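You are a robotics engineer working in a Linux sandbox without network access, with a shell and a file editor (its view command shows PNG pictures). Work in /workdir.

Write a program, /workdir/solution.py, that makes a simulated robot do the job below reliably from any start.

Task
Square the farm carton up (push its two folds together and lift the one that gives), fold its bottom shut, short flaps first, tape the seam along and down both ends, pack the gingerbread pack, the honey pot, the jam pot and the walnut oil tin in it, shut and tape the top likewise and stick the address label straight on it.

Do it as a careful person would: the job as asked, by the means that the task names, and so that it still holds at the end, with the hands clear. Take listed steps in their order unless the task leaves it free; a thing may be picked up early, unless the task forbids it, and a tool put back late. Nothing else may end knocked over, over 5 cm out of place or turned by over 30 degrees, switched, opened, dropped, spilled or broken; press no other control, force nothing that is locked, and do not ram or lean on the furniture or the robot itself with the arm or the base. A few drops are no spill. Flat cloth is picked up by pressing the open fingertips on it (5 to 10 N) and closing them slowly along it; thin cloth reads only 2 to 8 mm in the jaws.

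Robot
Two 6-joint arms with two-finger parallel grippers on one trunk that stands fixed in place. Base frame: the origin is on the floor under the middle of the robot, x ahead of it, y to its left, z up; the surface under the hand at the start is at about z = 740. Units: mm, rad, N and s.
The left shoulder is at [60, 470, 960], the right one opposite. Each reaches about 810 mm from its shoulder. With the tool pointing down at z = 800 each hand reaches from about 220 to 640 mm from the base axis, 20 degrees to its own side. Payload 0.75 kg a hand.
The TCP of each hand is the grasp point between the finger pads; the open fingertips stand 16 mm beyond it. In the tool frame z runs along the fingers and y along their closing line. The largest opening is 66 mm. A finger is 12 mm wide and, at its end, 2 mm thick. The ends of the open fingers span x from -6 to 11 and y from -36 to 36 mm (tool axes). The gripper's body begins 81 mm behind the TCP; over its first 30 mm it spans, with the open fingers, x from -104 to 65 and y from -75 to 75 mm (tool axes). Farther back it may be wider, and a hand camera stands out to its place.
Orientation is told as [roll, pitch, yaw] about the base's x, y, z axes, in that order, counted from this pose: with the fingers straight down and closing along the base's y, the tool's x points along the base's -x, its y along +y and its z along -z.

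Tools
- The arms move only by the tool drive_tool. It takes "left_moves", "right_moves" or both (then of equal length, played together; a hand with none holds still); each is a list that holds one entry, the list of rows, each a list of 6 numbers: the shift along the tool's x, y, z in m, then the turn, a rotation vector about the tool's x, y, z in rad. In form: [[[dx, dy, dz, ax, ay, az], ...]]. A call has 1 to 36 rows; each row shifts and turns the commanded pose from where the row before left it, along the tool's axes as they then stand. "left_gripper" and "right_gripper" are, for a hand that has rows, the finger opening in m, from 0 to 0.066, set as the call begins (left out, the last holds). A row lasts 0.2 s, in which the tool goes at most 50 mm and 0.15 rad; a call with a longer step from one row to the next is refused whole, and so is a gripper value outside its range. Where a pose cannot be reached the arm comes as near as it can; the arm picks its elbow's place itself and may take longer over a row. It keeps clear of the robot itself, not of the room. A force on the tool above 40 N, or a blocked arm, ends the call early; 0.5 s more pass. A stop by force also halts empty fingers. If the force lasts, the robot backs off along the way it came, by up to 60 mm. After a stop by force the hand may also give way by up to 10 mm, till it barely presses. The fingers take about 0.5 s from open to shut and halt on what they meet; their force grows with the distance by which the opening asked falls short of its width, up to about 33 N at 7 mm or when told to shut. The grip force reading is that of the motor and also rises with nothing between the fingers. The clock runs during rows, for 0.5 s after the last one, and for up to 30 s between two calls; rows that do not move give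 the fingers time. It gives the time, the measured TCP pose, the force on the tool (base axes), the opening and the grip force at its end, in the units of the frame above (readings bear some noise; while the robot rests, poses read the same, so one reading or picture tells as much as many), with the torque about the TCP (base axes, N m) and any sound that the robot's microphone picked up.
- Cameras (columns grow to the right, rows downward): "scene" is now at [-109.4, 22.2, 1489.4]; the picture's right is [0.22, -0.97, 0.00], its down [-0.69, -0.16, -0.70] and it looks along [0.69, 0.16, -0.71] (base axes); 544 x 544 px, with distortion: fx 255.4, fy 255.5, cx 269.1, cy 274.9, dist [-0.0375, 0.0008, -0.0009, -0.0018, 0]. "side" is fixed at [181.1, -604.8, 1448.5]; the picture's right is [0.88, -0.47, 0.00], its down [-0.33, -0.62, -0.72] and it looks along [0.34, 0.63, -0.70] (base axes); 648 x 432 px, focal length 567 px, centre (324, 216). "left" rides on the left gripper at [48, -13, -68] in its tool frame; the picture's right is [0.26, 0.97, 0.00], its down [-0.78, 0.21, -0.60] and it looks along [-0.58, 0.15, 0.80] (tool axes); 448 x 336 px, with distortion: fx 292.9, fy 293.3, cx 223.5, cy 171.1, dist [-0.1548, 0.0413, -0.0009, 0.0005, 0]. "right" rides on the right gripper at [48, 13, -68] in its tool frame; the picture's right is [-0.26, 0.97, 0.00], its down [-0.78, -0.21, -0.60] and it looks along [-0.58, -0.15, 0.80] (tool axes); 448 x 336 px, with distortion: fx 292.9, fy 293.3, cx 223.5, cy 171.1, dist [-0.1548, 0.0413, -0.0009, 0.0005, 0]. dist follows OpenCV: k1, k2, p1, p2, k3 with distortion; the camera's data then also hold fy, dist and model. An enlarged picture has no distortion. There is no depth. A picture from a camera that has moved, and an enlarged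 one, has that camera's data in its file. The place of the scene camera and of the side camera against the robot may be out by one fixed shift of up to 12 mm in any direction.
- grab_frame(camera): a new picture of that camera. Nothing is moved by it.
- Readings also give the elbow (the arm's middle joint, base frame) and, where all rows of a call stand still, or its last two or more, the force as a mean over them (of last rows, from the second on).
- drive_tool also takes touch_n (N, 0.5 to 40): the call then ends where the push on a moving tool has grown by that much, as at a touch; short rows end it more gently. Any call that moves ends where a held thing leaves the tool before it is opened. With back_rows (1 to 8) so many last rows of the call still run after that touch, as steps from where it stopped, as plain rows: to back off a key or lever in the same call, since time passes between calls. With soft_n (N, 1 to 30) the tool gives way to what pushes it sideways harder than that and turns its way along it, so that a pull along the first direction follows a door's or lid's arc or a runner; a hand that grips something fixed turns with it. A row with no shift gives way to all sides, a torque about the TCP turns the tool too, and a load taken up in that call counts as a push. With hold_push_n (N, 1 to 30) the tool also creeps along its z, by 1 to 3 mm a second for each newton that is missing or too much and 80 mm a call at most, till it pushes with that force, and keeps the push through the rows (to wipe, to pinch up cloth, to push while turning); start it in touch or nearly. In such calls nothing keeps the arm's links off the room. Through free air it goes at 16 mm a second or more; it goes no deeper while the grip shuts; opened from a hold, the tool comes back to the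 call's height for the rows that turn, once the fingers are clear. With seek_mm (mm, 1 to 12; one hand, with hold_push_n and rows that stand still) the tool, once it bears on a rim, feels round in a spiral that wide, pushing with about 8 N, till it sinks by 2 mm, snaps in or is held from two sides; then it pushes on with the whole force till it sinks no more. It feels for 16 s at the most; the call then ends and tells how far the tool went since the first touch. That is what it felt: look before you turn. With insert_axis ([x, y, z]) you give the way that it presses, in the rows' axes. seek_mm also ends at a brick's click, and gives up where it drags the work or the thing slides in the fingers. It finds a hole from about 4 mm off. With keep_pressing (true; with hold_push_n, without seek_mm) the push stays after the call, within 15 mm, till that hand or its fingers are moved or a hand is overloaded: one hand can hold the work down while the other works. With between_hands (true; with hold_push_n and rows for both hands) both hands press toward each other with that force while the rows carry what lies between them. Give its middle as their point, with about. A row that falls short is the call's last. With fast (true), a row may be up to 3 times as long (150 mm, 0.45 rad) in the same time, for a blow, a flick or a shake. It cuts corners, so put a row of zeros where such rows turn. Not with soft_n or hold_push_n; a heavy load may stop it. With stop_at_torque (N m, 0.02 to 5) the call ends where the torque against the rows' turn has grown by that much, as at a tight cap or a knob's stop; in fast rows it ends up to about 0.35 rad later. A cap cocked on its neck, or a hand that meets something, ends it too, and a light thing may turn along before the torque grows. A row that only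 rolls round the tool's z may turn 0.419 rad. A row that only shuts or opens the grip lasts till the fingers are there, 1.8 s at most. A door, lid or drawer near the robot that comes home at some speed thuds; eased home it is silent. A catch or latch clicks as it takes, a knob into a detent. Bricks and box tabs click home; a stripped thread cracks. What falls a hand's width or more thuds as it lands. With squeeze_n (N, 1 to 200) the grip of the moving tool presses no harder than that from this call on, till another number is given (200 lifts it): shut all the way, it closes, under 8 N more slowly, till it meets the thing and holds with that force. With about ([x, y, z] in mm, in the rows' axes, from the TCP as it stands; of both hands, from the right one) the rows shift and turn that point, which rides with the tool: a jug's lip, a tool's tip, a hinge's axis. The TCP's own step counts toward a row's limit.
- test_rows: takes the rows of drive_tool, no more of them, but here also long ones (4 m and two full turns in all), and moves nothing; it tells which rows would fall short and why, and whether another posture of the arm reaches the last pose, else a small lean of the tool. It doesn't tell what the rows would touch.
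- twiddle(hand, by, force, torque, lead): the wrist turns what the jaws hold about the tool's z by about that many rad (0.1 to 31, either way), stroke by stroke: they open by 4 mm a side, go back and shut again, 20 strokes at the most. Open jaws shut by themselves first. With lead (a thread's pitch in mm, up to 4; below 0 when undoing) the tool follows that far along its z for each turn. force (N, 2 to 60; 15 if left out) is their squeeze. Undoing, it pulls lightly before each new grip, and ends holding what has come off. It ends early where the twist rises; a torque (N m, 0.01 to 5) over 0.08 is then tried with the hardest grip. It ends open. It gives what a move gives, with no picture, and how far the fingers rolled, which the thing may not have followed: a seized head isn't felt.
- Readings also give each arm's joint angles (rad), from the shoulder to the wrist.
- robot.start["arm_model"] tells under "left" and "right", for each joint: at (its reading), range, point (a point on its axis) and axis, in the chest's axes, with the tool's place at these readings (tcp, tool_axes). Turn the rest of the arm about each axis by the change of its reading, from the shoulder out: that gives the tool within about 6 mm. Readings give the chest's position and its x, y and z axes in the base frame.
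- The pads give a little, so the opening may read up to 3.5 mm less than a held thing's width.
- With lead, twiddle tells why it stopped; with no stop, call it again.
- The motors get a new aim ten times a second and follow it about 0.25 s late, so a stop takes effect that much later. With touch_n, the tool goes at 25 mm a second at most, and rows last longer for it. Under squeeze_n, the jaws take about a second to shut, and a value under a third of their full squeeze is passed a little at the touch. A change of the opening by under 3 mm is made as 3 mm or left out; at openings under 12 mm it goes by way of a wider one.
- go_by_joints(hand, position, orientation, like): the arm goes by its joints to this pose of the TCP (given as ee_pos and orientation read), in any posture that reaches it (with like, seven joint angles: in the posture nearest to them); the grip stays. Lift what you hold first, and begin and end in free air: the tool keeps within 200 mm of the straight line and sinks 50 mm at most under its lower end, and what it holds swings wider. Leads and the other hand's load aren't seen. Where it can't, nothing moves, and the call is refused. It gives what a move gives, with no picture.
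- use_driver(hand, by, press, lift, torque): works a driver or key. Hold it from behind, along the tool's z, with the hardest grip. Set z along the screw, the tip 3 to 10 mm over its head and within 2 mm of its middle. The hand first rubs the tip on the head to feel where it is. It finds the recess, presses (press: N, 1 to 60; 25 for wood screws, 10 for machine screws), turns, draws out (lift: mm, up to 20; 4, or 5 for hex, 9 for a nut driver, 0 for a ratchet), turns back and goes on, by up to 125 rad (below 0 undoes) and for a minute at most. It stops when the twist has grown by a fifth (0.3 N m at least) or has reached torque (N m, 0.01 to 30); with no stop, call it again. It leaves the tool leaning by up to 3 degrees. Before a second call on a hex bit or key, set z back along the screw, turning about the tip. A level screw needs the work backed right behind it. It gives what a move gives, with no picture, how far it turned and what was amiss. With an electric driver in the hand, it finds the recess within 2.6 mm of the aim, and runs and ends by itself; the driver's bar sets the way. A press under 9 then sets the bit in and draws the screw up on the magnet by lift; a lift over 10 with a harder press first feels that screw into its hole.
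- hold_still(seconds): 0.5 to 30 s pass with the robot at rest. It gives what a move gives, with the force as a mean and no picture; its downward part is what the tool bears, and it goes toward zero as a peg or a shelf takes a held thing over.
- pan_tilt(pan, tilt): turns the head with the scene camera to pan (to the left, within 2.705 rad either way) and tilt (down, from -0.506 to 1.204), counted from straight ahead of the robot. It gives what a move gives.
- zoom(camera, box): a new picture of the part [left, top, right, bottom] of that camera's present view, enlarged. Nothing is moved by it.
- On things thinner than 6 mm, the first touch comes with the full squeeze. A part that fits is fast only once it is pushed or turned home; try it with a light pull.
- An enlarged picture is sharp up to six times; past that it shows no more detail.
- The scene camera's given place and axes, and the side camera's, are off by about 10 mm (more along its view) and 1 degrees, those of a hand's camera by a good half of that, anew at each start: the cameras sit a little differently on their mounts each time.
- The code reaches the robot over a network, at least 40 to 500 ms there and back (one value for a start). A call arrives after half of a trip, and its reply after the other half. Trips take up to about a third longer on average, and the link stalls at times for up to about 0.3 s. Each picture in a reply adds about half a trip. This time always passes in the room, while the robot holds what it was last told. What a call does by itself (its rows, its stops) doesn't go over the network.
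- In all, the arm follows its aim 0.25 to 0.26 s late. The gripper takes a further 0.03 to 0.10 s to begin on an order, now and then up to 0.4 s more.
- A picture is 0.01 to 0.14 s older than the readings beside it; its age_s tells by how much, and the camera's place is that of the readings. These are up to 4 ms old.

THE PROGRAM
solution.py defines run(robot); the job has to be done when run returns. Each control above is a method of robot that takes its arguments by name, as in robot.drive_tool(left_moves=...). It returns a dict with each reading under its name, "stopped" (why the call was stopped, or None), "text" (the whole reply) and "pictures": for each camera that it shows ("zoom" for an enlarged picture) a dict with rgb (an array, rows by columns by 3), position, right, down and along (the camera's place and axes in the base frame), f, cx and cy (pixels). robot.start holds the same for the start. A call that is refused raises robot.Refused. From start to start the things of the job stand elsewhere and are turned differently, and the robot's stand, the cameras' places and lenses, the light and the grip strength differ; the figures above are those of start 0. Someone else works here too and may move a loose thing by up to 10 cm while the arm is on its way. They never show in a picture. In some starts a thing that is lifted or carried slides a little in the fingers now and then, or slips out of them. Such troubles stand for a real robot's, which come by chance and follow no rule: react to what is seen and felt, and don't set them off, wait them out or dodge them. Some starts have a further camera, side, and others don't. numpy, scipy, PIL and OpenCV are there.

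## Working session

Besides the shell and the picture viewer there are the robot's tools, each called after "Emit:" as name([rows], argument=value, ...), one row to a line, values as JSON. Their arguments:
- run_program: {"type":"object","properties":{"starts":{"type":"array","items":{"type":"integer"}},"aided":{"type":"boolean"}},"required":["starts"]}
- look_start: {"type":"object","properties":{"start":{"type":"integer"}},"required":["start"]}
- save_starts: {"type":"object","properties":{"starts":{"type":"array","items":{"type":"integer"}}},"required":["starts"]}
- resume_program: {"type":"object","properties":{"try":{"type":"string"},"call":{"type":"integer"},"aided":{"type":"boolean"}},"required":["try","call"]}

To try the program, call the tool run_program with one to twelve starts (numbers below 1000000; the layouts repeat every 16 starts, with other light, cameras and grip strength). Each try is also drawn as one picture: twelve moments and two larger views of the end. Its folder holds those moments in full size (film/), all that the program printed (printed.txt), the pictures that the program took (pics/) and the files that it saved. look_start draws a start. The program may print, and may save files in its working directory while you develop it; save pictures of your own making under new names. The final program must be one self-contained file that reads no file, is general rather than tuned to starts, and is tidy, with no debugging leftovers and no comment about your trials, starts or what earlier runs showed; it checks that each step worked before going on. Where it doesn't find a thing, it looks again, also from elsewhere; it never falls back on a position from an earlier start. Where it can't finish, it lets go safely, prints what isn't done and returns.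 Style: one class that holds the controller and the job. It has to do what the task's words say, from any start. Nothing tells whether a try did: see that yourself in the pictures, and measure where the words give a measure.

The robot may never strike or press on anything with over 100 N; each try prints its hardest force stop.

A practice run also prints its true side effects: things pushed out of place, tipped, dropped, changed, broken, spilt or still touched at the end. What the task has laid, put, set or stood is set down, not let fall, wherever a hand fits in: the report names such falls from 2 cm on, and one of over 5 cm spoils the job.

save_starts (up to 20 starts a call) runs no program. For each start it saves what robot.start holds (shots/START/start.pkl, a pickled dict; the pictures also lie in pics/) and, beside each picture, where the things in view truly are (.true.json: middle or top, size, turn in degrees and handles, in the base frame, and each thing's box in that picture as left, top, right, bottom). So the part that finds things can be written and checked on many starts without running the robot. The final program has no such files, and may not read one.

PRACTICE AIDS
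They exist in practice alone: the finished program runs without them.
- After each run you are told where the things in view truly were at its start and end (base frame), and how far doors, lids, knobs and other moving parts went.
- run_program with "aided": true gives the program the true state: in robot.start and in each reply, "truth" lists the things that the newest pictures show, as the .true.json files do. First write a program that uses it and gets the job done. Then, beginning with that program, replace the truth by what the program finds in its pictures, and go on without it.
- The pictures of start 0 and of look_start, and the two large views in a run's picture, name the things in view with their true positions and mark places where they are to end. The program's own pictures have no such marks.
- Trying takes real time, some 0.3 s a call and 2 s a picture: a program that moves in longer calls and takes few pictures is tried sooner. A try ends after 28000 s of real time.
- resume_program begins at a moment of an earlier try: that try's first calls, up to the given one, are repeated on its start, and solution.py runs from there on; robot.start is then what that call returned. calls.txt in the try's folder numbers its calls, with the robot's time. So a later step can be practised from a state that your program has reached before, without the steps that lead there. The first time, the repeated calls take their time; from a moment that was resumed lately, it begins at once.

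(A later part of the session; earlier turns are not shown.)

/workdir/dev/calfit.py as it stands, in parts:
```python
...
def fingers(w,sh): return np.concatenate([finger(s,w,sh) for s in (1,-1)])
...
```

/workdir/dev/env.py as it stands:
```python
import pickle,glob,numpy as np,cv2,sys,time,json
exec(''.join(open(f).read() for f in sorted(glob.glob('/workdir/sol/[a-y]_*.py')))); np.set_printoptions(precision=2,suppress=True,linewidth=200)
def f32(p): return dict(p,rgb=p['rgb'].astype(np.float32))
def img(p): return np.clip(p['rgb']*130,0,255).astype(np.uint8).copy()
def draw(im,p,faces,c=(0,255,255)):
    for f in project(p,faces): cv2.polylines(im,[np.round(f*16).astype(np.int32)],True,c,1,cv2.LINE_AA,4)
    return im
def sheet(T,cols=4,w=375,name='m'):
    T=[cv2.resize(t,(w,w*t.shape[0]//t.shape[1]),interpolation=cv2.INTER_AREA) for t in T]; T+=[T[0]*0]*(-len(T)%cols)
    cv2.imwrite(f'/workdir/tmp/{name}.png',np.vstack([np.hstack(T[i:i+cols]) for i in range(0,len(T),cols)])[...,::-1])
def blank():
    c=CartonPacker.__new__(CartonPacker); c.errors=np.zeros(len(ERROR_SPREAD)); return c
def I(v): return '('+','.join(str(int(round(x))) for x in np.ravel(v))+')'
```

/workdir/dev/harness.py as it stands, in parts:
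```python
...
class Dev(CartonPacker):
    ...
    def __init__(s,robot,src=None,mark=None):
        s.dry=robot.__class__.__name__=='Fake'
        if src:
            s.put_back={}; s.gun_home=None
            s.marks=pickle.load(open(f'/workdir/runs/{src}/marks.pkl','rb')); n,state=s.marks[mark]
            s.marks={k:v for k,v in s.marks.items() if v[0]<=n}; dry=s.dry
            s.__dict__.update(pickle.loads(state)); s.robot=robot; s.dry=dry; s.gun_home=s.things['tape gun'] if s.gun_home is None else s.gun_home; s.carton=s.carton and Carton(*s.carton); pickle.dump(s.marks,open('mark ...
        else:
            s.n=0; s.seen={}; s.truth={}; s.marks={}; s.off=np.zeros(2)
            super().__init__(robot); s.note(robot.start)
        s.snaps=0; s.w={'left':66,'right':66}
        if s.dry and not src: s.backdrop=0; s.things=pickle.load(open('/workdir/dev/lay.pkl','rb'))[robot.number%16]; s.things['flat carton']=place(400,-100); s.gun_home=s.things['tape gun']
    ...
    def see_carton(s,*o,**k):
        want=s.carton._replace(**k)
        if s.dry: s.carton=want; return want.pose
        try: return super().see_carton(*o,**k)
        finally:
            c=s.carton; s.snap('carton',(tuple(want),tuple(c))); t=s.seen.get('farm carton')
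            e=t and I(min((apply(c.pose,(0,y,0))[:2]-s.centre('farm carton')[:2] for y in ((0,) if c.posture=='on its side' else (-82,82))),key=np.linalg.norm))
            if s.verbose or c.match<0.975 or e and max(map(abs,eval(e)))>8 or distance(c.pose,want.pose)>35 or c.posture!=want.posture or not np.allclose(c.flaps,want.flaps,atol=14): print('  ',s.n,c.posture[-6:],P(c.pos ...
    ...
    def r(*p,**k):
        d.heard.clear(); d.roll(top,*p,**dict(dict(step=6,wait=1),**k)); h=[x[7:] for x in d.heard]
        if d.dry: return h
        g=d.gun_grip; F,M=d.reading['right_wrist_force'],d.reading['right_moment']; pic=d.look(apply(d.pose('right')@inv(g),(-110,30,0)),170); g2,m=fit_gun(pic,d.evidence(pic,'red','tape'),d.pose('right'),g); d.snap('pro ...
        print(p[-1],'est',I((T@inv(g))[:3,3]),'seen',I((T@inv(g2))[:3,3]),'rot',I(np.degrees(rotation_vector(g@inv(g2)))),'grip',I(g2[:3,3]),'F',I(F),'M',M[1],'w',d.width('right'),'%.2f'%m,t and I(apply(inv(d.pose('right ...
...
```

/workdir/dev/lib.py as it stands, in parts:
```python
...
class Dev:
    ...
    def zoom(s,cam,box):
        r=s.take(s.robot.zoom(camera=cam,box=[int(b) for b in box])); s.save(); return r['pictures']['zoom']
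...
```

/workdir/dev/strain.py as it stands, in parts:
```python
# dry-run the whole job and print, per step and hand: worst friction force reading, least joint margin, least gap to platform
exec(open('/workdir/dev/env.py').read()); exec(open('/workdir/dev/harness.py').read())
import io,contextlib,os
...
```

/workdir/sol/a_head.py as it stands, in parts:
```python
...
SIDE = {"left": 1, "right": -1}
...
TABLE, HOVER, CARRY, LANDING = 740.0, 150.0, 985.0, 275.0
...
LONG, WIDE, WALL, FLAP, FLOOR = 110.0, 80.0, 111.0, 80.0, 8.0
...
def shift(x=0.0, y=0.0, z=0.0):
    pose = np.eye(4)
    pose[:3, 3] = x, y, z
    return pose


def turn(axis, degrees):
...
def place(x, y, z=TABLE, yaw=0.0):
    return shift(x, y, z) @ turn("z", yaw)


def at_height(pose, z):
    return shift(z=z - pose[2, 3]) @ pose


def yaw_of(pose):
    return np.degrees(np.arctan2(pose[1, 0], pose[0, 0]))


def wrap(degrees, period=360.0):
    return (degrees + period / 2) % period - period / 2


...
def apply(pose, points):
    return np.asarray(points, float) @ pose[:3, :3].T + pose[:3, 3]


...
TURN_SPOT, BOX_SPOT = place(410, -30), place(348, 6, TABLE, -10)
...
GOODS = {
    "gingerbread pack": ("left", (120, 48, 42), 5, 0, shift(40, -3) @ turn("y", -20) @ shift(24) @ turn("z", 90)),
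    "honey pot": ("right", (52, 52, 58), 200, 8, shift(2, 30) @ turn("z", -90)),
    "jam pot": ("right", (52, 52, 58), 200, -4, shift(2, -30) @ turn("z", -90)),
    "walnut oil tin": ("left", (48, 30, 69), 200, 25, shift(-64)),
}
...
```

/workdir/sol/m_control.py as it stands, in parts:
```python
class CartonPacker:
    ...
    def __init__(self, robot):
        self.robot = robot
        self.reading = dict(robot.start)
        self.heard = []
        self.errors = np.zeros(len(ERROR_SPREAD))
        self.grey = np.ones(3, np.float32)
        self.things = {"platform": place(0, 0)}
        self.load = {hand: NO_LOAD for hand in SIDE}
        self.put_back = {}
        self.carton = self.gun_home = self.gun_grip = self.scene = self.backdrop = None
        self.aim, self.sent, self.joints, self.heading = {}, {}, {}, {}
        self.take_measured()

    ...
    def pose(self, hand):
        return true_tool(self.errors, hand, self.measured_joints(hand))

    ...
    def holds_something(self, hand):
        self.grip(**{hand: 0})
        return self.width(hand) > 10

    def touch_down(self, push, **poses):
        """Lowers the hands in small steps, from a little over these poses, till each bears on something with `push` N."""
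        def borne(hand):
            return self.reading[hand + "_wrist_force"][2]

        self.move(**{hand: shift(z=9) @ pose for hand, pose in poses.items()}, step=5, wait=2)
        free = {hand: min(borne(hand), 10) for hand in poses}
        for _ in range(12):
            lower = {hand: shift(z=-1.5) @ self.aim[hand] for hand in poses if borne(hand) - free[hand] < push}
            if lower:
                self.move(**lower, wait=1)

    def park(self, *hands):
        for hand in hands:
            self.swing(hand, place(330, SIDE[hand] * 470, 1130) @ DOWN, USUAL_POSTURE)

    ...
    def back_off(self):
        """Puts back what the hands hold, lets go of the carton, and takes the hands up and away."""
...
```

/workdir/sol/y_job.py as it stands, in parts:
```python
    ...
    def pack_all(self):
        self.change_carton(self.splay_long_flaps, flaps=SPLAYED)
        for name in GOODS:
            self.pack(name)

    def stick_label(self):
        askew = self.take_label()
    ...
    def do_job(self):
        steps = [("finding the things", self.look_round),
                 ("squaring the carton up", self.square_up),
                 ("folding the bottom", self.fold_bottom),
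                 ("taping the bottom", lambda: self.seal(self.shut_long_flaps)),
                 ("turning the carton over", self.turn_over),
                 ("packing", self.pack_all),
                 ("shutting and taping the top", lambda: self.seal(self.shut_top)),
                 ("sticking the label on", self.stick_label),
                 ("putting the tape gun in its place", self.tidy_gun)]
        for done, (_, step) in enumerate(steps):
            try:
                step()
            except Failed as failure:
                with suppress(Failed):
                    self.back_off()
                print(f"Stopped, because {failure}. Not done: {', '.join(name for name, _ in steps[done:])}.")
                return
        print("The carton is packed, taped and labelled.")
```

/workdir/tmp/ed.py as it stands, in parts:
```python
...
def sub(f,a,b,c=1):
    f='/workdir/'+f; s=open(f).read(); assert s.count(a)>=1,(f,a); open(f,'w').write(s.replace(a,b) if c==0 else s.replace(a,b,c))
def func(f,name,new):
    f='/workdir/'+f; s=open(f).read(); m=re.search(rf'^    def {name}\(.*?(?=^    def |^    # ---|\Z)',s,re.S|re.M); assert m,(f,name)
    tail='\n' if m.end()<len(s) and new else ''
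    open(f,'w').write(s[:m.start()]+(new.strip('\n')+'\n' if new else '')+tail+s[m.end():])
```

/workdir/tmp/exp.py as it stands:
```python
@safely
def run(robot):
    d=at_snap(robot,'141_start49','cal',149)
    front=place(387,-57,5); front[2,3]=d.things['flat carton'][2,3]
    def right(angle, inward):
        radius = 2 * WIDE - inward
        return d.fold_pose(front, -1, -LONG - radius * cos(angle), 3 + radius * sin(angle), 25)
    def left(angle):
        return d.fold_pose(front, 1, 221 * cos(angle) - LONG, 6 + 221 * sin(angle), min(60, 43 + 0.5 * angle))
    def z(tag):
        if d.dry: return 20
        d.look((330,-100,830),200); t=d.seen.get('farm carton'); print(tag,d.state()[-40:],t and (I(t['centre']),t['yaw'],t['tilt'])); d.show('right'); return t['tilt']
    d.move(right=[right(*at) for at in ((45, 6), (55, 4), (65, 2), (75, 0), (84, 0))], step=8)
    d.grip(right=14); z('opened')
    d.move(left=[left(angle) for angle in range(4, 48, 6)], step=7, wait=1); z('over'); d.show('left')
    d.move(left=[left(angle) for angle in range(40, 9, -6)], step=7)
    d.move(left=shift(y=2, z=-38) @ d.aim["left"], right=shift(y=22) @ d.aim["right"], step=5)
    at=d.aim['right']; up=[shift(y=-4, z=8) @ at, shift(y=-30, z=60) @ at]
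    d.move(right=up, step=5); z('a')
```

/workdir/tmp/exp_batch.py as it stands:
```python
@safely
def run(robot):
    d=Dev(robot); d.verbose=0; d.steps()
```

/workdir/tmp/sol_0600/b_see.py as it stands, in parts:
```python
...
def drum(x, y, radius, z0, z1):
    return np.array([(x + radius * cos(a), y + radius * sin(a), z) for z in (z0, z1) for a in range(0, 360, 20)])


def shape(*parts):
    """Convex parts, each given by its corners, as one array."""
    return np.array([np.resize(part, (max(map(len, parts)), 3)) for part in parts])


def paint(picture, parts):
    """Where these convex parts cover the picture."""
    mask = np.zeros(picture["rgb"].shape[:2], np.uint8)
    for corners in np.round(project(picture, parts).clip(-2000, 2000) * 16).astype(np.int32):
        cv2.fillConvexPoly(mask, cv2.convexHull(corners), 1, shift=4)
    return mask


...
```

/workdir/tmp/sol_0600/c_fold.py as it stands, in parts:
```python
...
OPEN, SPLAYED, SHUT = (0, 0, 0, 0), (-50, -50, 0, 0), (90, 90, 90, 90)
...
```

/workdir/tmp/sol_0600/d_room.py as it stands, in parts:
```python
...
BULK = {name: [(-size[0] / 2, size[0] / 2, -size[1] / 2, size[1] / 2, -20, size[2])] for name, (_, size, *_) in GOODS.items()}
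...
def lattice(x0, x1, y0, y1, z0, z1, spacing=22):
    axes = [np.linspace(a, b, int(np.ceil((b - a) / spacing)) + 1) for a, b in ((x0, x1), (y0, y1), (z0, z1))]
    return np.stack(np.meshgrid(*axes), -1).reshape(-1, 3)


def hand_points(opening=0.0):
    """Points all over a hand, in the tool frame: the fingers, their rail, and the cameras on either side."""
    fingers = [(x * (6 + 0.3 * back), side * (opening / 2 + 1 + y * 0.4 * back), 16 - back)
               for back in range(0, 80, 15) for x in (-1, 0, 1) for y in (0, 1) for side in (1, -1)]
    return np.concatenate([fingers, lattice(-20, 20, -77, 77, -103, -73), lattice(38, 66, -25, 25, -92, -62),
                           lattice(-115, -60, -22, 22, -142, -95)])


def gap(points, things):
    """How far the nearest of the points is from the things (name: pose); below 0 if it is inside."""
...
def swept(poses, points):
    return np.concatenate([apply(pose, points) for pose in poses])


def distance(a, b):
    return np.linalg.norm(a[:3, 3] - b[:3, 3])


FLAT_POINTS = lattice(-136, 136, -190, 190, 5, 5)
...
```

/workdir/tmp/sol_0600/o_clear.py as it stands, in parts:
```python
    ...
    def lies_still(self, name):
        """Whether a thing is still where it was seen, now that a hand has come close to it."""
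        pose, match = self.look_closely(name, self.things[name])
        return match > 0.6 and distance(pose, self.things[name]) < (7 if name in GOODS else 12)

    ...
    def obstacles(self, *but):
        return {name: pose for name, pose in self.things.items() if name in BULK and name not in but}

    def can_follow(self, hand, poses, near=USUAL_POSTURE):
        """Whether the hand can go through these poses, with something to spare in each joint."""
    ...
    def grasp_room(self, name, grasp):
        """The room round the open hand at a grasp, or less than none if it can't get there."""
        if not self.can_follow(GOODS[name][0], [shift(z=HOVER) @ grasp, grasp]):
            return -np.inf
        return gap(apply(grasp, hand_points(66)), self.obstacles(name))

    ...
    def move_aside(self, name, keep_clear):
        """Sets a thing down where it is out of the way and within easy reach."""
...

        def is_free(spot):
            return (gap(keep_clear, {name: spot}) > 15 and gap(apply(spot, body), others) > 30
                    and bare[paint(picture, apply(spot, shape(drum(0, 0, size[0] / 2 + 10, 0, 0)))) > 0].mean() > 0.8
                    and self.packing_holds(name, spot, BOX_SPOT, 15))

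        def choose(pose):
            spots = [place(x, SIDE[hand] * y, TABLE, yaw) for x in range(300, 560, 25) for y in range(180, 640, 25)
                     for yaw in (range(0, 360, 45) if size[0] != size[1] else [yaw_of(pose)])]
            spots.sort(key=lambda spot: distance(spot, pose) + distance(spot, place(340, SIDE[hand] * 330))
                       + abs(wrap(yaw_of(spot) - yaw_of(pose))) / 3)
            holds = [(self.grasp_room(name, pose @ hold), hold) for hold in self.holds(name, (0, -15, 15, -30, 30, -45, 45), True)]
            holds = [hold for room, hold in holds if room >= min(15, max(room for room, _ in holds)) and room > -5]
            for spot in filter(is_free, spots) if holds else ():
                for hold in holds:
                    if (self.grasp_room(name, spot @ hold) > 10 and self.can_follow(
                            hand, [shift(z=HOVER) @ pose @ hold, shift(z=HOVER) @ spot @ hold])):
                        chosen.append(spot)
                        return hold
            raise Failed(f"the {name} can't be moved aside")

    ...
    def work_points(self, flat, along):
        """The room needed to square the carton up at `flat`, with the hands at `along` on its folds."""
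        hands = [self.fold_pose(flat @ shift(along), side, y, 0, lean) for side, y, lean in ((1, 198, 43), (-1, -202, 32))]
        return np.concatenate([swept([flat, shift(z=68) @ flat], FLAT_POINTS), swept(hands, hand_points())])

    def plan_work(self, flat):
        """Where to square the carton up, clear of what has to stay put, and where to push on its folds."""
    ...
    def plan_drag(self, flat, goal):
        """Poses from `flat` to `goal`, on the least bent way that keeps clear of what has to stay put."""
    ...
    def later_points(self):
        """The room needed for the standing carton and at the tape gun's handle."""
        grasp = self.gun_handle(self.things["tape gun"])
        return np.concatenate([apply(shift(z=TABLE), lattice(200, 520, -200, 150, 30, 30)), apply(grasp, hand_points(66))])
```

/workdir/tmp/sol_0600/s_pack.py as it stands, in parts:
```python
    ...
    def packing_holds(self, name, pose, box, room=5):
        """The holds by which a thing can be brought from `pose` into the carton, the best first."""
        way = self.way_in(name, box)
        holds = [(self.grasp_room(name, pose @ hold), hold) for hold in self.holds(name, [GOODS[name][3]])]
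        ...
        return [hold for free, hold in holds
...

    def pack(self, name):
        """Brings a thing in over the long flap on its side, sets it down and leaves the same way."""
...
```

```bash
cd /workdir; cat > tmp/ma.py <<'E'
exec(open('dev/env.py').read())
def load(run,mark='cal'):
    n,st=pickle.load(open(f'runs/{run}/marks.pkl','rb'))[mark]; c=blank(); c.__dict__.update(pickle.loads(st)); return c
if __name__=='__main__':
    c=load('141_start55')
    for k,p in c.things.items(): print(k,I(p[:3,3]),round(yaw_of(p)))
    flat=c.things['flat carton']; goal,along=c.plan_work(flat); print(I(goal[:3,3]),yaw_of(goal),along)
    way=[flat]+c.plan_drag(flat,goal)
    keep=np.concatenate([swept(way[1:],FLAT_POINTS),c.work_points(way[-1],along),c.later_points()])
    for n in GOODS: print(n,gap(keep,{n:c.things[n]}),len(c.packing_holds(n,c.things[n],BOX_SPOT)))
    name='honey pot'; pose=c.things[name]
    holds=[(c.grasp_room(name,pose@h),h) for h in c.holds(name,(0,-15,15,-30,30,-45,45),True)]; print(sorted(round(r) for r,h in holds if r>-99)[-8:])
    keep=np.concatenate([keep,apply(flat,FLAT_POINTS)]); body=lattice(*BULK[name][0]); others=c.obstacles(name)
    for y in range(180,700,25):
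        print(y,*['%4d/%3d/%d'%(gap(keep,{name:place(x,-y,TABLE)}),gap(apply(place(x,-y,TABLE),body),others),bool(gap(keep,{name:place(x,-y,TABLE)})>5 and c.packing_holds(name,place(x,-y,TABLE),BOX_SPOT,15))) for x in range(275,585,25)])
E
python3 tmp/ma.py
```

```text
platform (0,0,740) 0
gingerbread pack (384,344,740) -158
walnut oil tin (628,96,740) 23
honey pot (367,-347,740) 0
jam pot (552,-352,740) 0
tape gun (425,-555,740) 6
label (469,186,740) -2
poster (705,-113,740) -5
flat carton (345,-79,740) -7
(384,-192,740) -5.0 -10
gingerbread pack 149.51934640487238 1
honey pot -21.417550530836024 15
jam pot 17.32230726220962 16
walnut oil tin 80.38064868636629 0
[104, 105, 105, 106, 106, 106, 107, 111]
180  -21/ 71/0  -25/ 95/0  -23/120/0  -24/145/0  -21/169/0  -24/155/0  -21/141/0  -22/129/0  -23/122/0  -25/119/0  -22/119/0    0/116/0   25/ 91/0
205  -21/ 71/0  -21/ 95/0  -21/120/0  -21/145/0  -21/156/0  -24/137/0  -21/120/0  -20/107/0  -21/ 98/0  -23/ 94/0  -21/ 94/0    2/ 94/0   27/ 89/1
230  -21/ 71/0  -18/ 95/0  -22/120/0  -24/145/0  -22/142/0  -23/121/0  -19/102/0  -17/ 85/0  -21/ 74/0  -25/ 69/0  -18/ 69/0    4/ 69/0   29/ 69/1
255  -19/ 71/0  -19/ 95/0  -21/120/0  -23/145/0  -23/132/0  -22/109/0  -20/ 87/0  -19/ 66/0  -22/ 51/0  -22/ 44/0  -16/ 44/0    7/ 44/1   31/ 44/1
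280  -17/ 71/0  -19/ 95/0  -23/120/0  -23/145/0  -19/126/0  -19/101/0  -22/ 77/0  -23/ 53/0  -24/ 31/0  -18/ 19/0  -13/ 19/0   10/ 19/1   34/ 19/1
305  -21/ 71/0  -20/ 95/0  -25/120/0  -22/145/0  -18/124/0  -19/ 99/0  -22/ 74/0  -23/ 49/0  -20/ 24/0  -16/  0/0  -11/ -5/0   11/ -5/0   36/ -5/1
330  -23/ 71/0  -23/ 95/0  -20/120/0  -17/136/0  -15/124/0  -19/ 99/0  -24/ 74/0  -23/ 49/0  -19/ 24/0  -17/  0/0   -9/-21/0   13/-19/0   38/-21/0
355  -23/ 71/0  -22/ 95/0  -18/119/0  -17/112/0  -19/109/0  -19/ 99/0  -21/ 74/0  -21/ 49/0  -17/ 24/0  -19/  0/0   -7/-20/0   15/-19/0   40/-20/0
380  -19/ 71/0  -20/ 95/0  -16/ 96/0  -18/ 87/0  -23/ 84/0  -21/ 81/0  -20/ 74/0  -16/ 49/0  -16/ 24/0  -18/  0/0   -5/-23/0   17/-19/0   42/-23/1
405    4/ 71/0    2/ 93/0  -15/ 75/0  -21/ 63/0  -21/ 59/0   -6/ 57/0   -8/ 54/0  -10/ 49/0  -12/ 24/0  -14/  1/0   -3/  1/0   20/  1/1   44/  1/1
430   -5/ 71/0   -5/ 79/0  -17/ 57/0  -23/ 41/0  -22/ 34/0   -3/ 32/0   16/ 29/1   14/ 27/1   11/ 24/1   10/ 23/1   10/ 24/1   23/ 26/1   47/ 26/1
455   -5/ 71/0   -5/ 71/0  -14/ 47/0  -16/ 23/0  -18/  9/0   -5/  7/0   18/  4/0   24/  2/0   24/  0/0   26/  0/1   35/  0/1   41/ 15/1   58/ 40/1
480    3/ 61/0   -1/ 58/0  -11/ 46/0  -11/ 21/0  -11/ -2/0   -5/-17/0   14/-20/0   24/-22/0   24/-23/0   26/-22/0   42/-11/1   64/ 12/1   76/ 37/1
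505   22/ 36/1    0/ 33/0  -23/ 31/0  -22/ 21/0  -17/ -3/0   -5/-25/0    2/-39/0   24/-39/0   24/-39/0   26/-39/0   42/-14/0   64/ 10/1   88/ 28/1
530   15/ 11/1    0/  8/0   -6/  6/0  -11/  3/0  -20/ -2/0  -20/-25/0    0/-39/0   25/-39/0   34/-39/0   35/-39/0   49/-17/0   69/  3/0   91/  4/1
555   15/-13/1   10/-14/0    2/-14/0  -11/-14/0  -14/-11/0  -12/-25/0    0/-39/0   25/-39/0   50/-39/0   56/-39/0   65/-18/0   81/-19/0   99/-18/1
580   15/ -9/0   12/ -9/1    9/ -9/1    5/-11/1    2/-12/0    2/-22/0    2/-39/0   19/-39/0   43/-39/0   68/-39/0   77/-20/0   85/-19/0   99/-16/0
605   16/-11/1   12/-14/0    9/-14/0   -9/-14/0  -20/-13/0  -22/-20/0   -5/-20/0   17/-19/0   41/-18/0   65/-15/0   77/-16/0   85/-17/0   99/-16/0
630   18/  4/1   12/  4/1    9/  6/1   -7/  8/0  -19/  7/0  -16/  2/0   -5/  3/0   17/  3/0   41/ -6/0   65/ -5/0   79/ -6/0   86/ -4/0  100/ -1/0
655   27/ 29/1   24/ 28/1   11/ 31/1    0/ 33/0    0/ 28/0    1/ 27/0    3/ 27/0   17/ 22/1   41/ 18/1   65/ 17/1   87/ 18/1   94/ 20/1  107/ 23/1
680   49/ 54/1   35/ 53/1   20/ 55/1   17/ 58/1   17/ 52/1   20/ 52/1   24/ 52/1   28/ 45/1   46/ 43/1   69/ 42/1   92/ 43/1  108/ 45/1  119/ 48/1
```

View /workdir/runs/141_start55/pics/076_zoom.png

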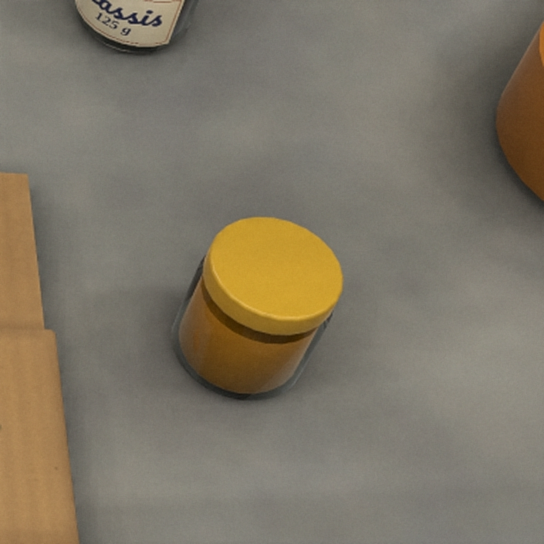

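```bash
cd /workdir; python3 - <<'E'
exec(open('tmp/ed.py').read())
sub('sol/o_clear.py','''        def is_free(spot):
            return (gap(keep_clear, {name: spot}) > 15 and gap(apply(spot, body), others) > 30
                    and bare[paint(picture, apply(spot, shape(drum(0, 0, size[0] / 2 + 10, 0, 0)))) > 0].mean() > 0.8
                    and self.packing_holds(name, spot, BOX_SPOT, 15))

        def choose(pose):
            spots = [place(x, SIDE[hand] * y, TABLE, yaw) for x in range(300, 560, 25) for y in range(180, 640, 25)
                     for yaw in (range(0, 360, 45) if size[0] != size[1] else [yaw_of(pose)])]
            spots.sort(key=lambda spot: distance(spot, pose) + distance(spot, place(340, SIDE[hand] * 330))
                       + abs(wrap(yaw_of(spot) - yaw_of(pose))) / 3)
''','''        def is_free(spot):
            return (gap(keep_clear, {name: spot}) > 12 and gap(apply(spot, body), others) > 14
                    and bare[paint(picture, apply(spot, shape(drum(0, 0, size[0] / 2 + 10, 0, 0)))) > 0].mean() > 0.8
                    and self.packing_holds(name, spot, BOX_SPOT, 15))

        def cost(spot, pose):
            return (distance(spot, pose) + distance(spot, place(340, SIDE[hand] * 330))
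                    + abs(wrap(yaw_of(spot) - yaw_of(pose))) / 3 + 10 * max(0, 30 - gap(apply(spot, body), others))
                    + 20 * max(0, 17 - gap(keep_clear, {name: spot})))

        def choose(pose):
            spots = sorted((place(x, SIDE[hand] * y, TABLE, yaw) for x in range(300, 601, 20) for y in range(180, 661, 20)
                            for yaw in (range(0, 360, 45) if size[0] != size[1] else [yaw_of(pose)])),
                           key=lambda spot: cost(spot, pose))
''')
E
grep -n -A8 "^GOODS" sol/a_head.py; grep -n "CARRY\|HOVER\|^BOX_SPOT\|FLOOR" sol/a_head.py; cat runs/141_start48/printed.txt | cut -c1-200; python3 tmp/f.py 141_start48 pick pack | tail -22 | head -16;  sed -n 436,446p runs/141_start48/calls.txt
```

```text
122:GOODS = {
123-    "gingerbread pack": ("left", (120, 48, 42), 5, 0, shift(40, -3) @ turn("y", -20) @ shift(24) @ turn("z", 90)),
124-    "honey pot": ("right", (52, 52, 58), 200, 8, shift(2, 30) @ turn("z", -90)),
125-    "jam pot": ("right", (52, 52, 58), 200, -4, shift(2, -30) @ turn("z", -90)),
126-    "walnut oil tin": ("left", (48, 30, 69), 200, 25, shift(-64)),
127-}
128-
129-
130-def arm_frames(hand, joints):
16:TABLE, HOVER, CARRY, LANDING = 740.0, 150.0, 985.0, 275.0
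41:LONG, WIDE, WALL, FLAP, FLOOR = 110.0, 80.0, 111.0, 80.0, 8.0
== cal 60   pry 165 195 (396,-13,0) 8.8 True (9)
== squared 204 == folded 269  R(-128,-9,-51)== taped 338 324:snap
== over 365   still 378 gingerbread pack 0.96 62 False
  jump 382 gingerbread pack (371,341,119) (383,437,116)
  #441 run/run/steps/pack_all/pack STOPPED in row 24 (left hand): the held thing left the tool; the commanded pose is now the
  back_off 441 
  jump 464 walnut oil tin (271,257,81) (276,-23,72)
  still 489 walnut oil tin 0.00 19 False
  back_off 502 the walnut oil tin is awkward to reach
  still 536 walnut oil tin 0.00 14 False
  still 553 walnut oil tin 0.17 46 False
  still 570 walnut oil tin 0.17 43 False
FAILED Failed packed 441:thud the walnut oil tin can't be found ['pack_all', 'pack', 'move_aside', 'pick', 'pick', 'find', 'find']
#614 l p(330,471,1130) e(0,1,0) r(0,0,0) F(6,0,2) w65.8
#614 r p(331,-471,1131) e(1,-1,1) r(0,0,0) F(7,0,6) w65.8
     bt=-50 ('(282,-77,797)', 164.0, 90)
 424 r tip(348,-41,970) e(-1,-2,0) F(-8,-10,-4)
 425 r tip(349,-30,894) e(-1,-1,1) F(-8,-13,-4)
 426 r tip(349,-28,800) e(0,1,-3) F(2,2,2)
 427 r tip(348,-28,784) e(-1,0,-1) F(1,0,3)
 428 r tip(347,-29,784) e(-3,0,-4) F(2,2,-3)
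 429 r tip(351,-255,970) e(1,0,1) F(8,6,1)
 435 l tip(271,263,848) e(-1,1,2) F(0,-1,3)
 438 l tip(273,258,797) e(1,-5,6) F(-2,2,17)
 439 l tip(273,257,796) e(1,-5,4) F(1,-2,21)
 440 l tip(270,262,940) e(-2,-1,-2) F(-1,-1,-6)
 487 l tip(275,-16,853) e(3,-1,6) F(3,-3,7)
 490 l tip(275,-15,851) e(3,-1,4) F(4,-2,7)
 534 l tip(260,-20,849) e(-2,0,2) F(1,-1,3)
 537 l tip(260,-19,847) e(-2,1,0) F(1,-1,4)
 551 l tip(270,-28,853) e(1,-3,6) F(3,-2,8)
 554 l tip(270,-28,851) e(0,-3,4) F(2,-2,8)
436 769.5 s zoom
437 769.9 s zoom
438 771.7 s drive_tool
439 774.0 s drive_tool
440 776.3 s drive_tool
441 782.3 s drive_tool
442 783.8 s drive_tool
443 785.3 s drive_tool
444 786.9 s drive_tool
445 788.5 s drive_tool
446 790.0 s drive_tool
```

```bash
cd /workdir; python3 - <<'E'
exec(open('dev/env.py').read())
for fn in sorted(glob.glob('runs/1[34]*/forces.pkl')):
    f=open(fn,'rb'); R=[]
    while True:
        try: R.append(pickle.load(f))
        except EOFError: break
    R=[r for r in R if r[1]=='pick']
    out=[]
    for a,b in zip(R,R[1:]):
        if b[0]==a[0]+1 and np.allclose(a[-1],b[-1]) and a[2]=='left':
            n,who,h,qm,q,hd,load,F,M,p,aim=a
            if abs(aim[2,3]-807)<2 and aim[2,2]>-0.92: out.append(f"{n} {I(aim[:2,3])} e{I(apply(p,(0,0,16))-apply(aim,(0,0,16)))} Fz{F[2]:.0f},{b[7][2]:.0f} q{q.round(1)}")
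    if out: print(fn.split('/')[1],*out)
E
python3 - <<'E'
from PIL import Image
import glob
fs=[f for f in sorted(glob.glob('/workdir/runs/141_start48/pics/*zoom.png')) if 500<int(f.split('/')[-1][:3])<560]
print([f.split('/')[-1][:3] for f in fs])
E
```

```text
139_start43 392 (476,382) e(1,-1,0) Fz3,8 q[0.  0.7 1.5 0.4 1.3 0.6]
139_start44 449 (301,253) e(2,-6,12) Fz23,25 q[ 0.9  0.4  2.  -0.3  1.1 -0.5] 450 (301,253) e(4,-6,11) Fz25,24 q[ 0.9  0.4  2.  -0.3  1.1 -0.5] 459 (302,255) e(1,-1,4) Fz12,16 q[ 0.8  0.5  1.9 -0.1  1.2 -0.3]
139_start47 386 (353,283) e(-1,-1,0) Fz3,6 q[0.4 0.4 2.  0.5 1.  0.8]
139_start54 367 (320,450) e(0,1,0) Fz3,8 q[-0.1  0.3  2.2  0.2  1.1  0.3]
141_start48 438 (271,256) e(1,-5,6) Fz17,21 q[ 0.9  0.4  2.1 -0.2  1.1 -0.6]
141_start50 404 (445,337) e(-1,-2,-1) Fz3,8 q[0.3 0.7 1.5 0.1 1.4 0.3]
141_start51 447 (325,377) e(0,-1,0) Fz4,8 q[ 0.4  0.4  2.1 -0.2  1.1 -0.2]
141_start52 443 (350,296) e(0,-2,-1) Fz4,8 q[0.4 0.5 1.9 0.2 1.2 0.5]
141_start53 385 (301,229) e(4,-4,10) Fz22,24 q[ 0.9  0.5  1.9 -0.3  1.2 -0.5] 386 (301,229) e(5,-4,11) Fz24,22 q[ 0.9  0.5  1.9 -0.3  1.2 -0.5] 395 (309,229) e(3,-2,4) Fz11,15 q[ 0.9  0.5  1.8 -0.2  1.3 -0.3]
141_start61 385 (352,414) e(-2,-1,1) Fz3,12 q[ 0.3  0.4  2.  -0.2  1.2 -0.4]
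['504', '505', '506', '507', '508', '512', '514', '515', '516', '517', '518', '523', '525', '529', '534', '536', '539', '540', '544', '545', '546', '547', '551', '553']
```

```bash
cd /workdir; grep -n '"carton"' sol/*.py; sed -n 38,60p sol/a_head.py; cat sol/n_watch.py; python3 - <<'E'
from PIL import Image
W=Image.new('RGB',(1200,400))
for k,f in enumerate(['141_start48/pics/*','141_start53','139_start44']): pass
E
```

```text
sol/d_room.py:9:    "carton": [(-LONG - 3, LONG + 3, -WIDE - 3, WIDE + 3, -20, WALL + 4)],
USUAL_POSTURE = (0.8, 0, 2, 0, 1, 0.8)

# The carton: half length and half width between the creases, wall height, flap length, height of its floor.
LONG, WIDE, WALL, FLAP, FLOOR = 110.0, 80.0, 111.0, 80.0, 8.0

# The lying tape gun: its grasp and its nose from the roller, and its weight (kg) with its place in the tool frame.
GUN_GRASP, GUN_NOSE, GUN_LOAD, GUN_TILT = (-180, 33, -8), (12, 0, -29), (0.45, (-40, 10, 30)), 10


class Failed(Exception):
    """A step of the job could not be done."""


class Stopped(Failed):
    """A move was out of reach or ended early, by force or because a held thing slipped."""


def shift(x=0.0, y=0.0, z=0.0):
    pose = np.eye(4)
    pose[:3, 3] = x, y, z
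    return pose



    def evidence(self, picture, *colours):
        """Evidence for these colours; none from the arms, the things on the table or the backdrop."""
        rows, columns = np.indices(picture["rgb"].shape[:2])
        pixels = project(self.backdrop, on_level(picture, np.dstack([columns, rows]), TABLE))
        hidden = sample(self.backdrop["alike"], pixels) > 0
        for hand in SIDE:
            offsets, foot = arm_errors(self.errors, hand)
            frames, tool = arm_frames(hand, self.measured_joints(hand) + offsets)
            arm = paint(picture, np.concatenate([apply(foot @ tool, HAND_COVER), apply(foot @ frames[3], FOREARM_COVER)]))
            hidden |= (arm > 0) & coloured(picture, "grey")
        for name, pose in self.obstacles("poster", "platform", "label").items():
            thing = paint(picture, apply(pose, shape(*(block(*part) for part in BULK[name]))))
            hidden |= (cv2.dilate(thing, np.ones((7, 7))) > 0) & coloured(picture, *colours)
        own = cv2.medianBlur(np.uint8(coloured(picture, *colours)), 3) > 0
        return evidence_for(picture, own) * ~hidden

    def see_carton(self, *others, **changes):
        """The carton's place, fitted from how it was and the changes that are expected.

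        One of the other guesses is taken only if it fits clearly better.
        """
        expected = self.carton._replace(**changes)
        for radius, reach in ((250, 0), (400, 80)):
            picture = self.look(carton_parts(expected).mean((0, 1)), radius)
            evidence = self.evidence(picture, "card", "shaded card", "tape")
            fits = [(fit_carton(picture, evidence, guess._replace(pose=shift(x, y) @ guess.pose)), guess is expected)
                    for guess in (expected, *others) for x in {-reach, 0, reach} for y in {-reach, 0, reach}]
            best = max(fits, key=lambda fit: fit[0].match + 0.008 * fit[1])[0]
            if best.match > 0.96:
                self.carton = best
                return best.pose
        raise Failed(f"the carton isn't seen {expected.posture}")

    def change_carton(self, action, **outcome):
        """Does something to the carton, and again as long as it is seen unchanged."""
        for _ in range(3):
            wanted = self.carton._replace(**outcome)
            try:
                action()
            except Stopped:
                self.back_off()
                self.see_carton(wanted)
            else:
                self.park(*SIDE)
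                self.see_carton(self.carton, **outcome)
            if self.carton.posture == wanted.posture and np.allclose(self.carton.flaps, wanted.flaps, atol=17):
                return
        raise Failed("the carton stays as it was")

    def slide_carton(self, spot):
        """Unless the carton is at `spot`, takes it between the fingertips of both hands and slides it there."""
        def tips(pose, side, gap=0.0):
            return pose @ shift(0, side * (WIDE + 4 + gap), height) @ turn("x", -side * 42) @ TIP

        height = self.upper_face()[2, 3] - TABLE - 30
        for _ in range(2):
            box = self.carton.pose
            if distance(box, spot) < 25 and abs(wrap(yaw_of(box) - yaw_of(spot))) < 8:
                return
            way = [box, box] + [blend(box, spot, share / 4) for share in range(5)]
            try:
                for hand, side in SIDE.items():
                    self.swing(hand, shift(z=130) @ tips(box, side, 50), USUAL_POSTURE)
                self.both(lambda s: tips(box, s, 25), grip={"left": 0, "right": 0}, step=22)
                self.both(lambda s: tips(box, s), step=6)
                self.both(lambda s: [tips(pose, s) for pose in way], step=9, wait=1, between_hands=True, hold_push_n=8)
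                self.both(lambda s: tips(spot, s, 30), step=8)
                self.both(lambda s: shift(z=110) @ tips(spot, s, 50))
                self.park(*SIDE)
            except Stopped:
                self.back_off()
            self.see_carton(self.carton, pose=spot)

    def see_gun(self, count=4, tipped=(0,)):
        """How the gun lies in the hand, by `count` of: its pivot between the pads, its twist, how far it has slid."""
        tool = self.pose("right")
        picture = self.look(apply(tool @ inv(self.gun_grip), (-140, 20, 0)), 200 + max(tipped))
        seam = paint(picture, apply(self.upper_face(), [block(-LONG, LONG, -28, 28, 0, 0)]))
        evidence = self.evidence(picture, "red", "tape") * (seam == 0)
        grip, match = max((fit_gun(picture, evidence, tool, self.gun_grip @ turn("y", -angle), count) for angle in tipped),
                          key=lambda fit: fit[1])
        if match < 0.15:
            raise Stopped("the tape gun isn't seen in the hand")
        return grip

    def upper_face(self):
        return self.carton.pose @ shift(z=192 if self.carton.posture == "bottom up" else 113)
```

```bash
cd /workdir; python3 - <<'E'
exec(open('tmp/ed.py').read())
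sub('sol/d_room.py','''    "carton": [(-LONG - 3, LONG + 3, -WIDE - 3, WIDE + 3, -20, WALL + 4)],
''','''    "carton": [(-LONG - 3, LONG + 3, -WIDE - 3, WIDE + 3, -20, WALL + FLAP), (-LONG, LONG, -130, 130, WALL, WALL + 45)],
''')
func('sol/o_clear.py','grasp_room','''    def grasp_room(self, name, grasp, **others):
        """The room round the open hand on its way down to a grasp, or less than none if it can't get there."""
        if not self.can_follow(GOODS[name][0], [shift(z=HOVER) @ grasp, grasp]):
            return -np.inf
        return gap(swept([grasp, shift(z=45) @ grasp], hand_points(66)), self.obstacles(name) | others)
''')
sub('sol/o_clear.py','match > 0.6 and distance','match > 0.5 and distance')
sub('sol/s_pack.py','self.grasp_room(name, pose @ hold), hold','self.grasp_room(name, pose @ hold, carton=box), hold')
sub('sol/n_watch.py','self.obstacles("poster", "platform", "label")','self.obstacles("poster", "platform", "label", "carton")')
sub('sol/s_pack.py','''            box = self.carton.pose
            beside, above, grasp''','''            box = self.things["carton"] = self.carton.pose
            beside, above, grasp''')
sub('sol/s_pack.py','''            except Stopped:
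                self.back_off()
            self.park(*SIDE)
            self.see_carton(flaps=SPLAYED)
''','''            except Stopped:
                if gap(self.pose(hand)[:3, 3] * (1, 1, 0) + (0, 0, TABLE), {"carton": box}) < 0 and self.has_lost(hand):
                    self.mishaps.append(f"the {name} slipped from the fingers into the carton")
                    del self.things[name]
                self.back_off()
            self.park(*SIDE)
            self.see_carton(flaps=SPLAYED)
''')
sub('sol/m_control.py','''    def touch_down(self''','''    def has_lost(self, hand):
        """Whether what the hand was carrying has left its fingers."""
        with suppress(Stopped):
            return hand in self.put_back and not self.holds_something(hand)
        return False

    def touch_down(self''')
sub('sol/m_control.py','''        self.heard = []
''','''        self.heard, self.mishaps = [], []
''')
sub('sol/y_job.py','''        print("The carton is packed, taped and labelled.")''','''        print("; ".join(["The carton is packed, taped and labelled", *self.mishaps]) + ".")''')
sub('dev/harness.py','s.put_back={}; s.gun_home=None','s.put_back={}; s.gun_home=None; s.mishaps=[]')
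E
grep -o "plan ([^)]*).*label ([^)]*) [-0-9.]*" runs/1[34]*/printed.txt | sed 's/runs.//; s/.printed.txt//' | cut -c1-120; cat sol/t_label.py
```

```text
139_start43:plan (-15, 30, 0)  label (2,2) -1.2  label (3,2) -1.3
139_start44:plan (-15, 30, 0)  label (1,1) -0.3  label (2,2) -0.6
139_start47:plan (-15, 30, 0)  label (2,0) 0.2  label (0,0) 0.1
139_start54:plan (-45, 30, 0)  label (2,0) -3.3  label (1,0) -3.3
141_start50:plan (-15, 30, 0)  label (0,0) -0.2  label (0,1) -0.3
141_start52:plan (-15, 30, 0)  label (3,3) -0.1  label (3,3) 0.1
141_start53:plan (-15, 30, 0)  label (2,1) 0.4  label (2,1) 0.4
141_start61:plan (-15, 30, 0)  label (4,1) 0.1  label (4,2) 0.3

    # ---------------------------------------------------------------- the label

    def label_tips(self, pinch, x, z, tilt=30.0):
        """The left hand, nearly level and closing up and down, with its fingertips at (x, z) from the pinch."""
        return pinch @ shift(x, 0, z) @ turn("y", tilt - 90) @ turn("z", 90) @ TIP

    def peeling(self, label, askew, tilt):
        """The hand's way to the label's end that stands out over the feeder, and away with it."""
        return [self.label_tips(label @ LABEL_END @ turn("z", askew), *at, tilt)
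                for at in ((-35, 80), (-23, 0), (0, 0), (-1, 6), (-18, 32), (-45, 85))]

    def plan_label(self, label):
        """How far askew and how steeply to pinch the label, and how far the carton has to give way for that."""
        def cost(plan):
            askew, tilt, aside = plan
            way = self.peeling(label, askew, tilt)
            points = swept(way, hand_points(24))
            room = gap(points, dict(self.obstacles(*LOOKS), carton=shift(y=-aside) @ self.carton.pose))
            return (1000 * (not self.can_follow("left", way)) + 30 * max(0, 20 - room)
                    + abs(askew + 15) + 2 * tilt + aside / 3 + 30 * (aside > 0))

        return min(itertools.product(range(-45, -14, 10), (30, 38, 46, 52), range(0, 141, 35)), key=cost)

    def label_spot(self):
        return self.upper_face() @ shift(0, 36, 1.5)

    def take_label(self):
        """Peels the label off the feeder and brings it over the carton; gives how far askew it is pinched."""
        for _ in range(4):
            askew, tilt, aside = self.plan_label(self.find("label"))
            self.slide_carton(shift(y=-aside) @ self.carton.pose)
            way = self.peeling(self.find("label"), askew, tilt)
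            try:
                self.swing("left", way[0], USUAL_POSTURE)
                self.move(left=way[1], grip={"left": 24}, step=20)
                self.move(left=way[2], step=8, wait=1)
            except Stopped:
                self.back_off()
                continue
            self.grip(left=0)
            self.move(left=way[3:5], step=6)
            self.move(left=way[5], step=12)
            self.flip_wrist("left", (0, 0, 16), self.laying(askew, 16, 105), None)
            if self.look_closely("label", self.things["label"])[1] < 0.5:
                return askew
            self.back_off()
        raise Failed("the label stays on the feeder")

    def laying(self, askew, *at):
        """The hand over the label's spot. Peeling turns the label toward the pull, and drooping turns it back."""
        turned = askew + 3.4 + 0.28 * (askew + 15)
        return self.label_tips(self.label_spot() @ shift(LABEL_END[0, 3] + 4) @ turn("z", turned), *at)

    def dab(self, spot, x, y, z):
        return spot @ shift(x, y, z) @ turn("x", 25) @ turn("z", -90) @ TIP

    def lay_label(self, askew):
        """Touches the label's free end down first, lays it along, and lets go once the right hand holds it down."""
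        def tips(*at):
            return self.laying(askew, *at)

        spot = self.label_spot()
        self.move(left=tips(16, 56), step=8)
        self.move(left=[tips(7, 40), tips(2, 24), tips(0, 9, 33)], step=5, wait=1)
        self.swing("right", self.dab(spot, 30, -6, 90), USUAL_POSTURE)
        self.move(right=self.dab(spot, 30, 0, 15), grip={"right": 0})
        self.move(right=self.dab(spot, 30, 0, -7), step=5, wait=1)
        self.grip(left=16)
        self.move(left=[tips(-16, 12, 34), tips(-40, 28, 34)], step=6)
        self.move(left=tips(-55, 75))
        self.swing("left", place(300, 330, 1050) @ DOWN, USUAL_POSTURE)
        self.move(right=self.dab(spot, 30, 0, 14), step=12)
        self.move(right=self.dab(spot, 0, -80, 120))
        self.park(*SIDE)

    def see_label(self):
        """Where the label lies on the carton."""
        spot = self.label_spot()
        lower = shift(z=TABLE + LABEL_END[2, 3] - spot[2, 3])
        picture = self.look(spot[:3, 3], 150)
        pose, match = find_thing(dict(picture, pose=lower @ picture["pose"]), "label", at_height(spot, TABLE))
        if match < 0.7:
            raise Failed("the label isn't seen on the carton")
        return place(*pose[:2, 3], spot[2, 3], yaw_of(spot) + wrap(yaw_of(pose) - yaw_of(spot), 180))

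    def press_label(self, label):
        self.swing("right", self.dab(label, 0, -6, 90), USUAL_POSTURE)
        self.move(right=self.dab(label, 0, 0, 30), grip={"right": 0})
        for x, y in ((0, 0), (-38, 0), (-38, 21), (0, 21), (38, 21), (38, -21), (0, -21), (-38, -21)):
            self.move(right=[self.dab(label, x, y, z) for z in (14, 5, -6)], step=9, wait=1)
            self.move(right=self.dab(label, x, y, 14), step=12)
        self.move(right=self.dab(label, 0, -80, 120))
        self.park("right")
```

```bash
cd /workdir; python3 - <<'E'
exec(open('tmp/ed.py').read())
sub('sol/d_room.py','''    "carton": [(-LONG - 3, LONG + 3, -WIDE - 3, WIDE + 3, -20, WALL + FLAP), (-LONG, LONG, -130, 130, WALL, WALL + 45)],
''','''    "carton": [(-LONG - 3, LONG + 3, -WIDE - 3, WIDE + 3, -20, WALL + 4)],
    "open carton": [(-LONG - 3, LONG + 3, -WIDE - 3, WIDE + 3, -20, WALL + FLAP), (-LONG, LONG, -130, 130, WALL, WALL + 45)],
''')
sub('sol/o_clear.py','def grasp_room(self, name, grasp, **others):','def grasp_room(self, name, grasp, box=None):')
sub('sol/o_clear.py','''        return gap(swept([grasp, shift(z=45) @ grasp], hand_points(66)), self.obstacles(name) | others)''','''        others = self.obstacles(name) | ({} if box is None else {"open carton": box})
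        return gap(swept([grasp, shift(z=45) @ grasp], hand_points(66)), others)''')
sub('sol/s_pack.py','carton=box), hold','box), hold')
sub('sol/n_watch.py','"label", "carton")','"label", "open carton")')
sub('sol/s_pack.py','self.things["carton"]','self.things["open carton"]')
sub('sol/s_pack.py','gap(self.pose(hand)[:3, 3] * (1, 1, 0) + (0, 0, TABLE), {"carton": box})','gap(at_height(self.pose(hand), TABLE)[:3, 3], {"carton": box})')
sub('sol/y_job.py','''            self.pack(name)
''','''            self.pack(name)
        del self.things["open carton"]
''')
sub('sol/t_label.py','0.28 * (askew','0.19 * (askew')
E
cat > tmp/ma2.py <<'E'
exec(open('tmp/ma.py').read().split("if __name__")[0])
# offline: plan make_room for the saved layouts; which goods have to move and is there a spot
import time
runs={}
for f in sorted(glob.glob('runs/1[34]*/marks.pkl')):
    r=f.split('/')[1]; runs[int(r.split('start')[1])%16]=r
for lay in sorted(runs):
    if len(sys.argv)>1 and str(lay) not in sys.argv[1:]: continue
    c=load(runs[lay]); c.mishaps=[]
    flat=c.things['flat carton']; goal,along=c.plan_work(flat); way=[flat]+c.plan_drag(flat,goal)
    keep=np.concatenate([swept(way[1:],FLAT_POINTS),c.work_points(way[-1],along),c.later_points()])
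    crowded=[n for n in GOODS if gap(keep,{n:c.things[n]})<10 or not c.packing_holds(n,c.things[n],BOX_SPOT)]
    out=[]
    class Done(Exception): pass
    pic={'pose':shift(-109,0,1490)@turn('z',-90)@turn('x',-141),'f':200.,'cx':272.,'cy':272.,'rgb':np.ones((544,544,3),np.float32)}
    c.views=lambda: iter([pic]); globals()['coloured']=lambda p,*a: np.ones((544,544),bool)
    for n in sorted(crowded,key=lambda n:gap(keep,{n:c.things[n]})):
        t=time.time(); old=c.things[n]
        c.pick=lambda name,choose: choose(c.things[name])
        c.move=c.set_down=c.park=c.find=lambda *a,**k:None
        try: c.move_aside(n,np.concatenate([keep,apply(flat,FLAT_POINTS)])); p=c.things[n]; out.append(f"{n[:3]}{I(old[:2,3])}>{I([*p[:2,3],yaw_of(p)])} {time.time()-t:.0f}s")
        except Failed as e: out.append(f'{n} FAIL')
    print(lay,*out)
E
python3 tmp/ma2.py
```

```text
0 hon(319,-238)>(340,-540,0) 1s jam(634,-259)>(600,-300,0) 0s
1 gin(324,156)>(300,240,90) 2s hon(377,-433)>(340,-460,0) 1s
2 hon(322,-291)>(300,-340,0) 1s gin(274,53)>(340,320,90) 2s jam(442,-317)>(480,-320,0) 1s
3 jam(430,-259)>(420,-360,0) 1s wal(289,142)>(340,360,0) 3s hon(237,-318)>(500,-340,0) 1s
4 jam(259,-281)>(300,-540,0) 1s hon(369,-262)>(560,-380,0) 1s
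5 hon(344,-362)>(300,-420,0) 1s wal(272,176)>(300,240,90) 2s
6 jam(391,-224)>(540,-260,0) 1s hon(225,-235)>(300,-500,0) 1s
7 hon(367,-347)>(440,-440,0) 1s wal(628,96)>(380,260,0) 2s
9 hon(289,-314)>(460,-360,0) 1s
11 gin(384,260)>(340,340,0) 2s hon(313,-329)>(520,-440,0) 1s wal(567,112)>(460,380,45) 2s
12 jam(384,-381)>(560,-380,0) 1s hon(311,-379)>(440,-400,0) 1s wal(253,181)>(300,260,90) 2s
13 hon(336,-261)>(340,-520,0) 1s jam(490,-263)>(580,-300,0) 1s
15 hon(379,-345)>(420,-340,0) 1s wal(286,207)>(360,300,45) 2s jam(284,-327)>(500,-320,0) 1s
```

```bash
cd /workdir
cp tmp/exp_batch.py tmp/exp.py; for n in 0 1 7 10; do dev/b $n -r; done
```

```text
dry ok
dry ok
dry ok
dry ok
```

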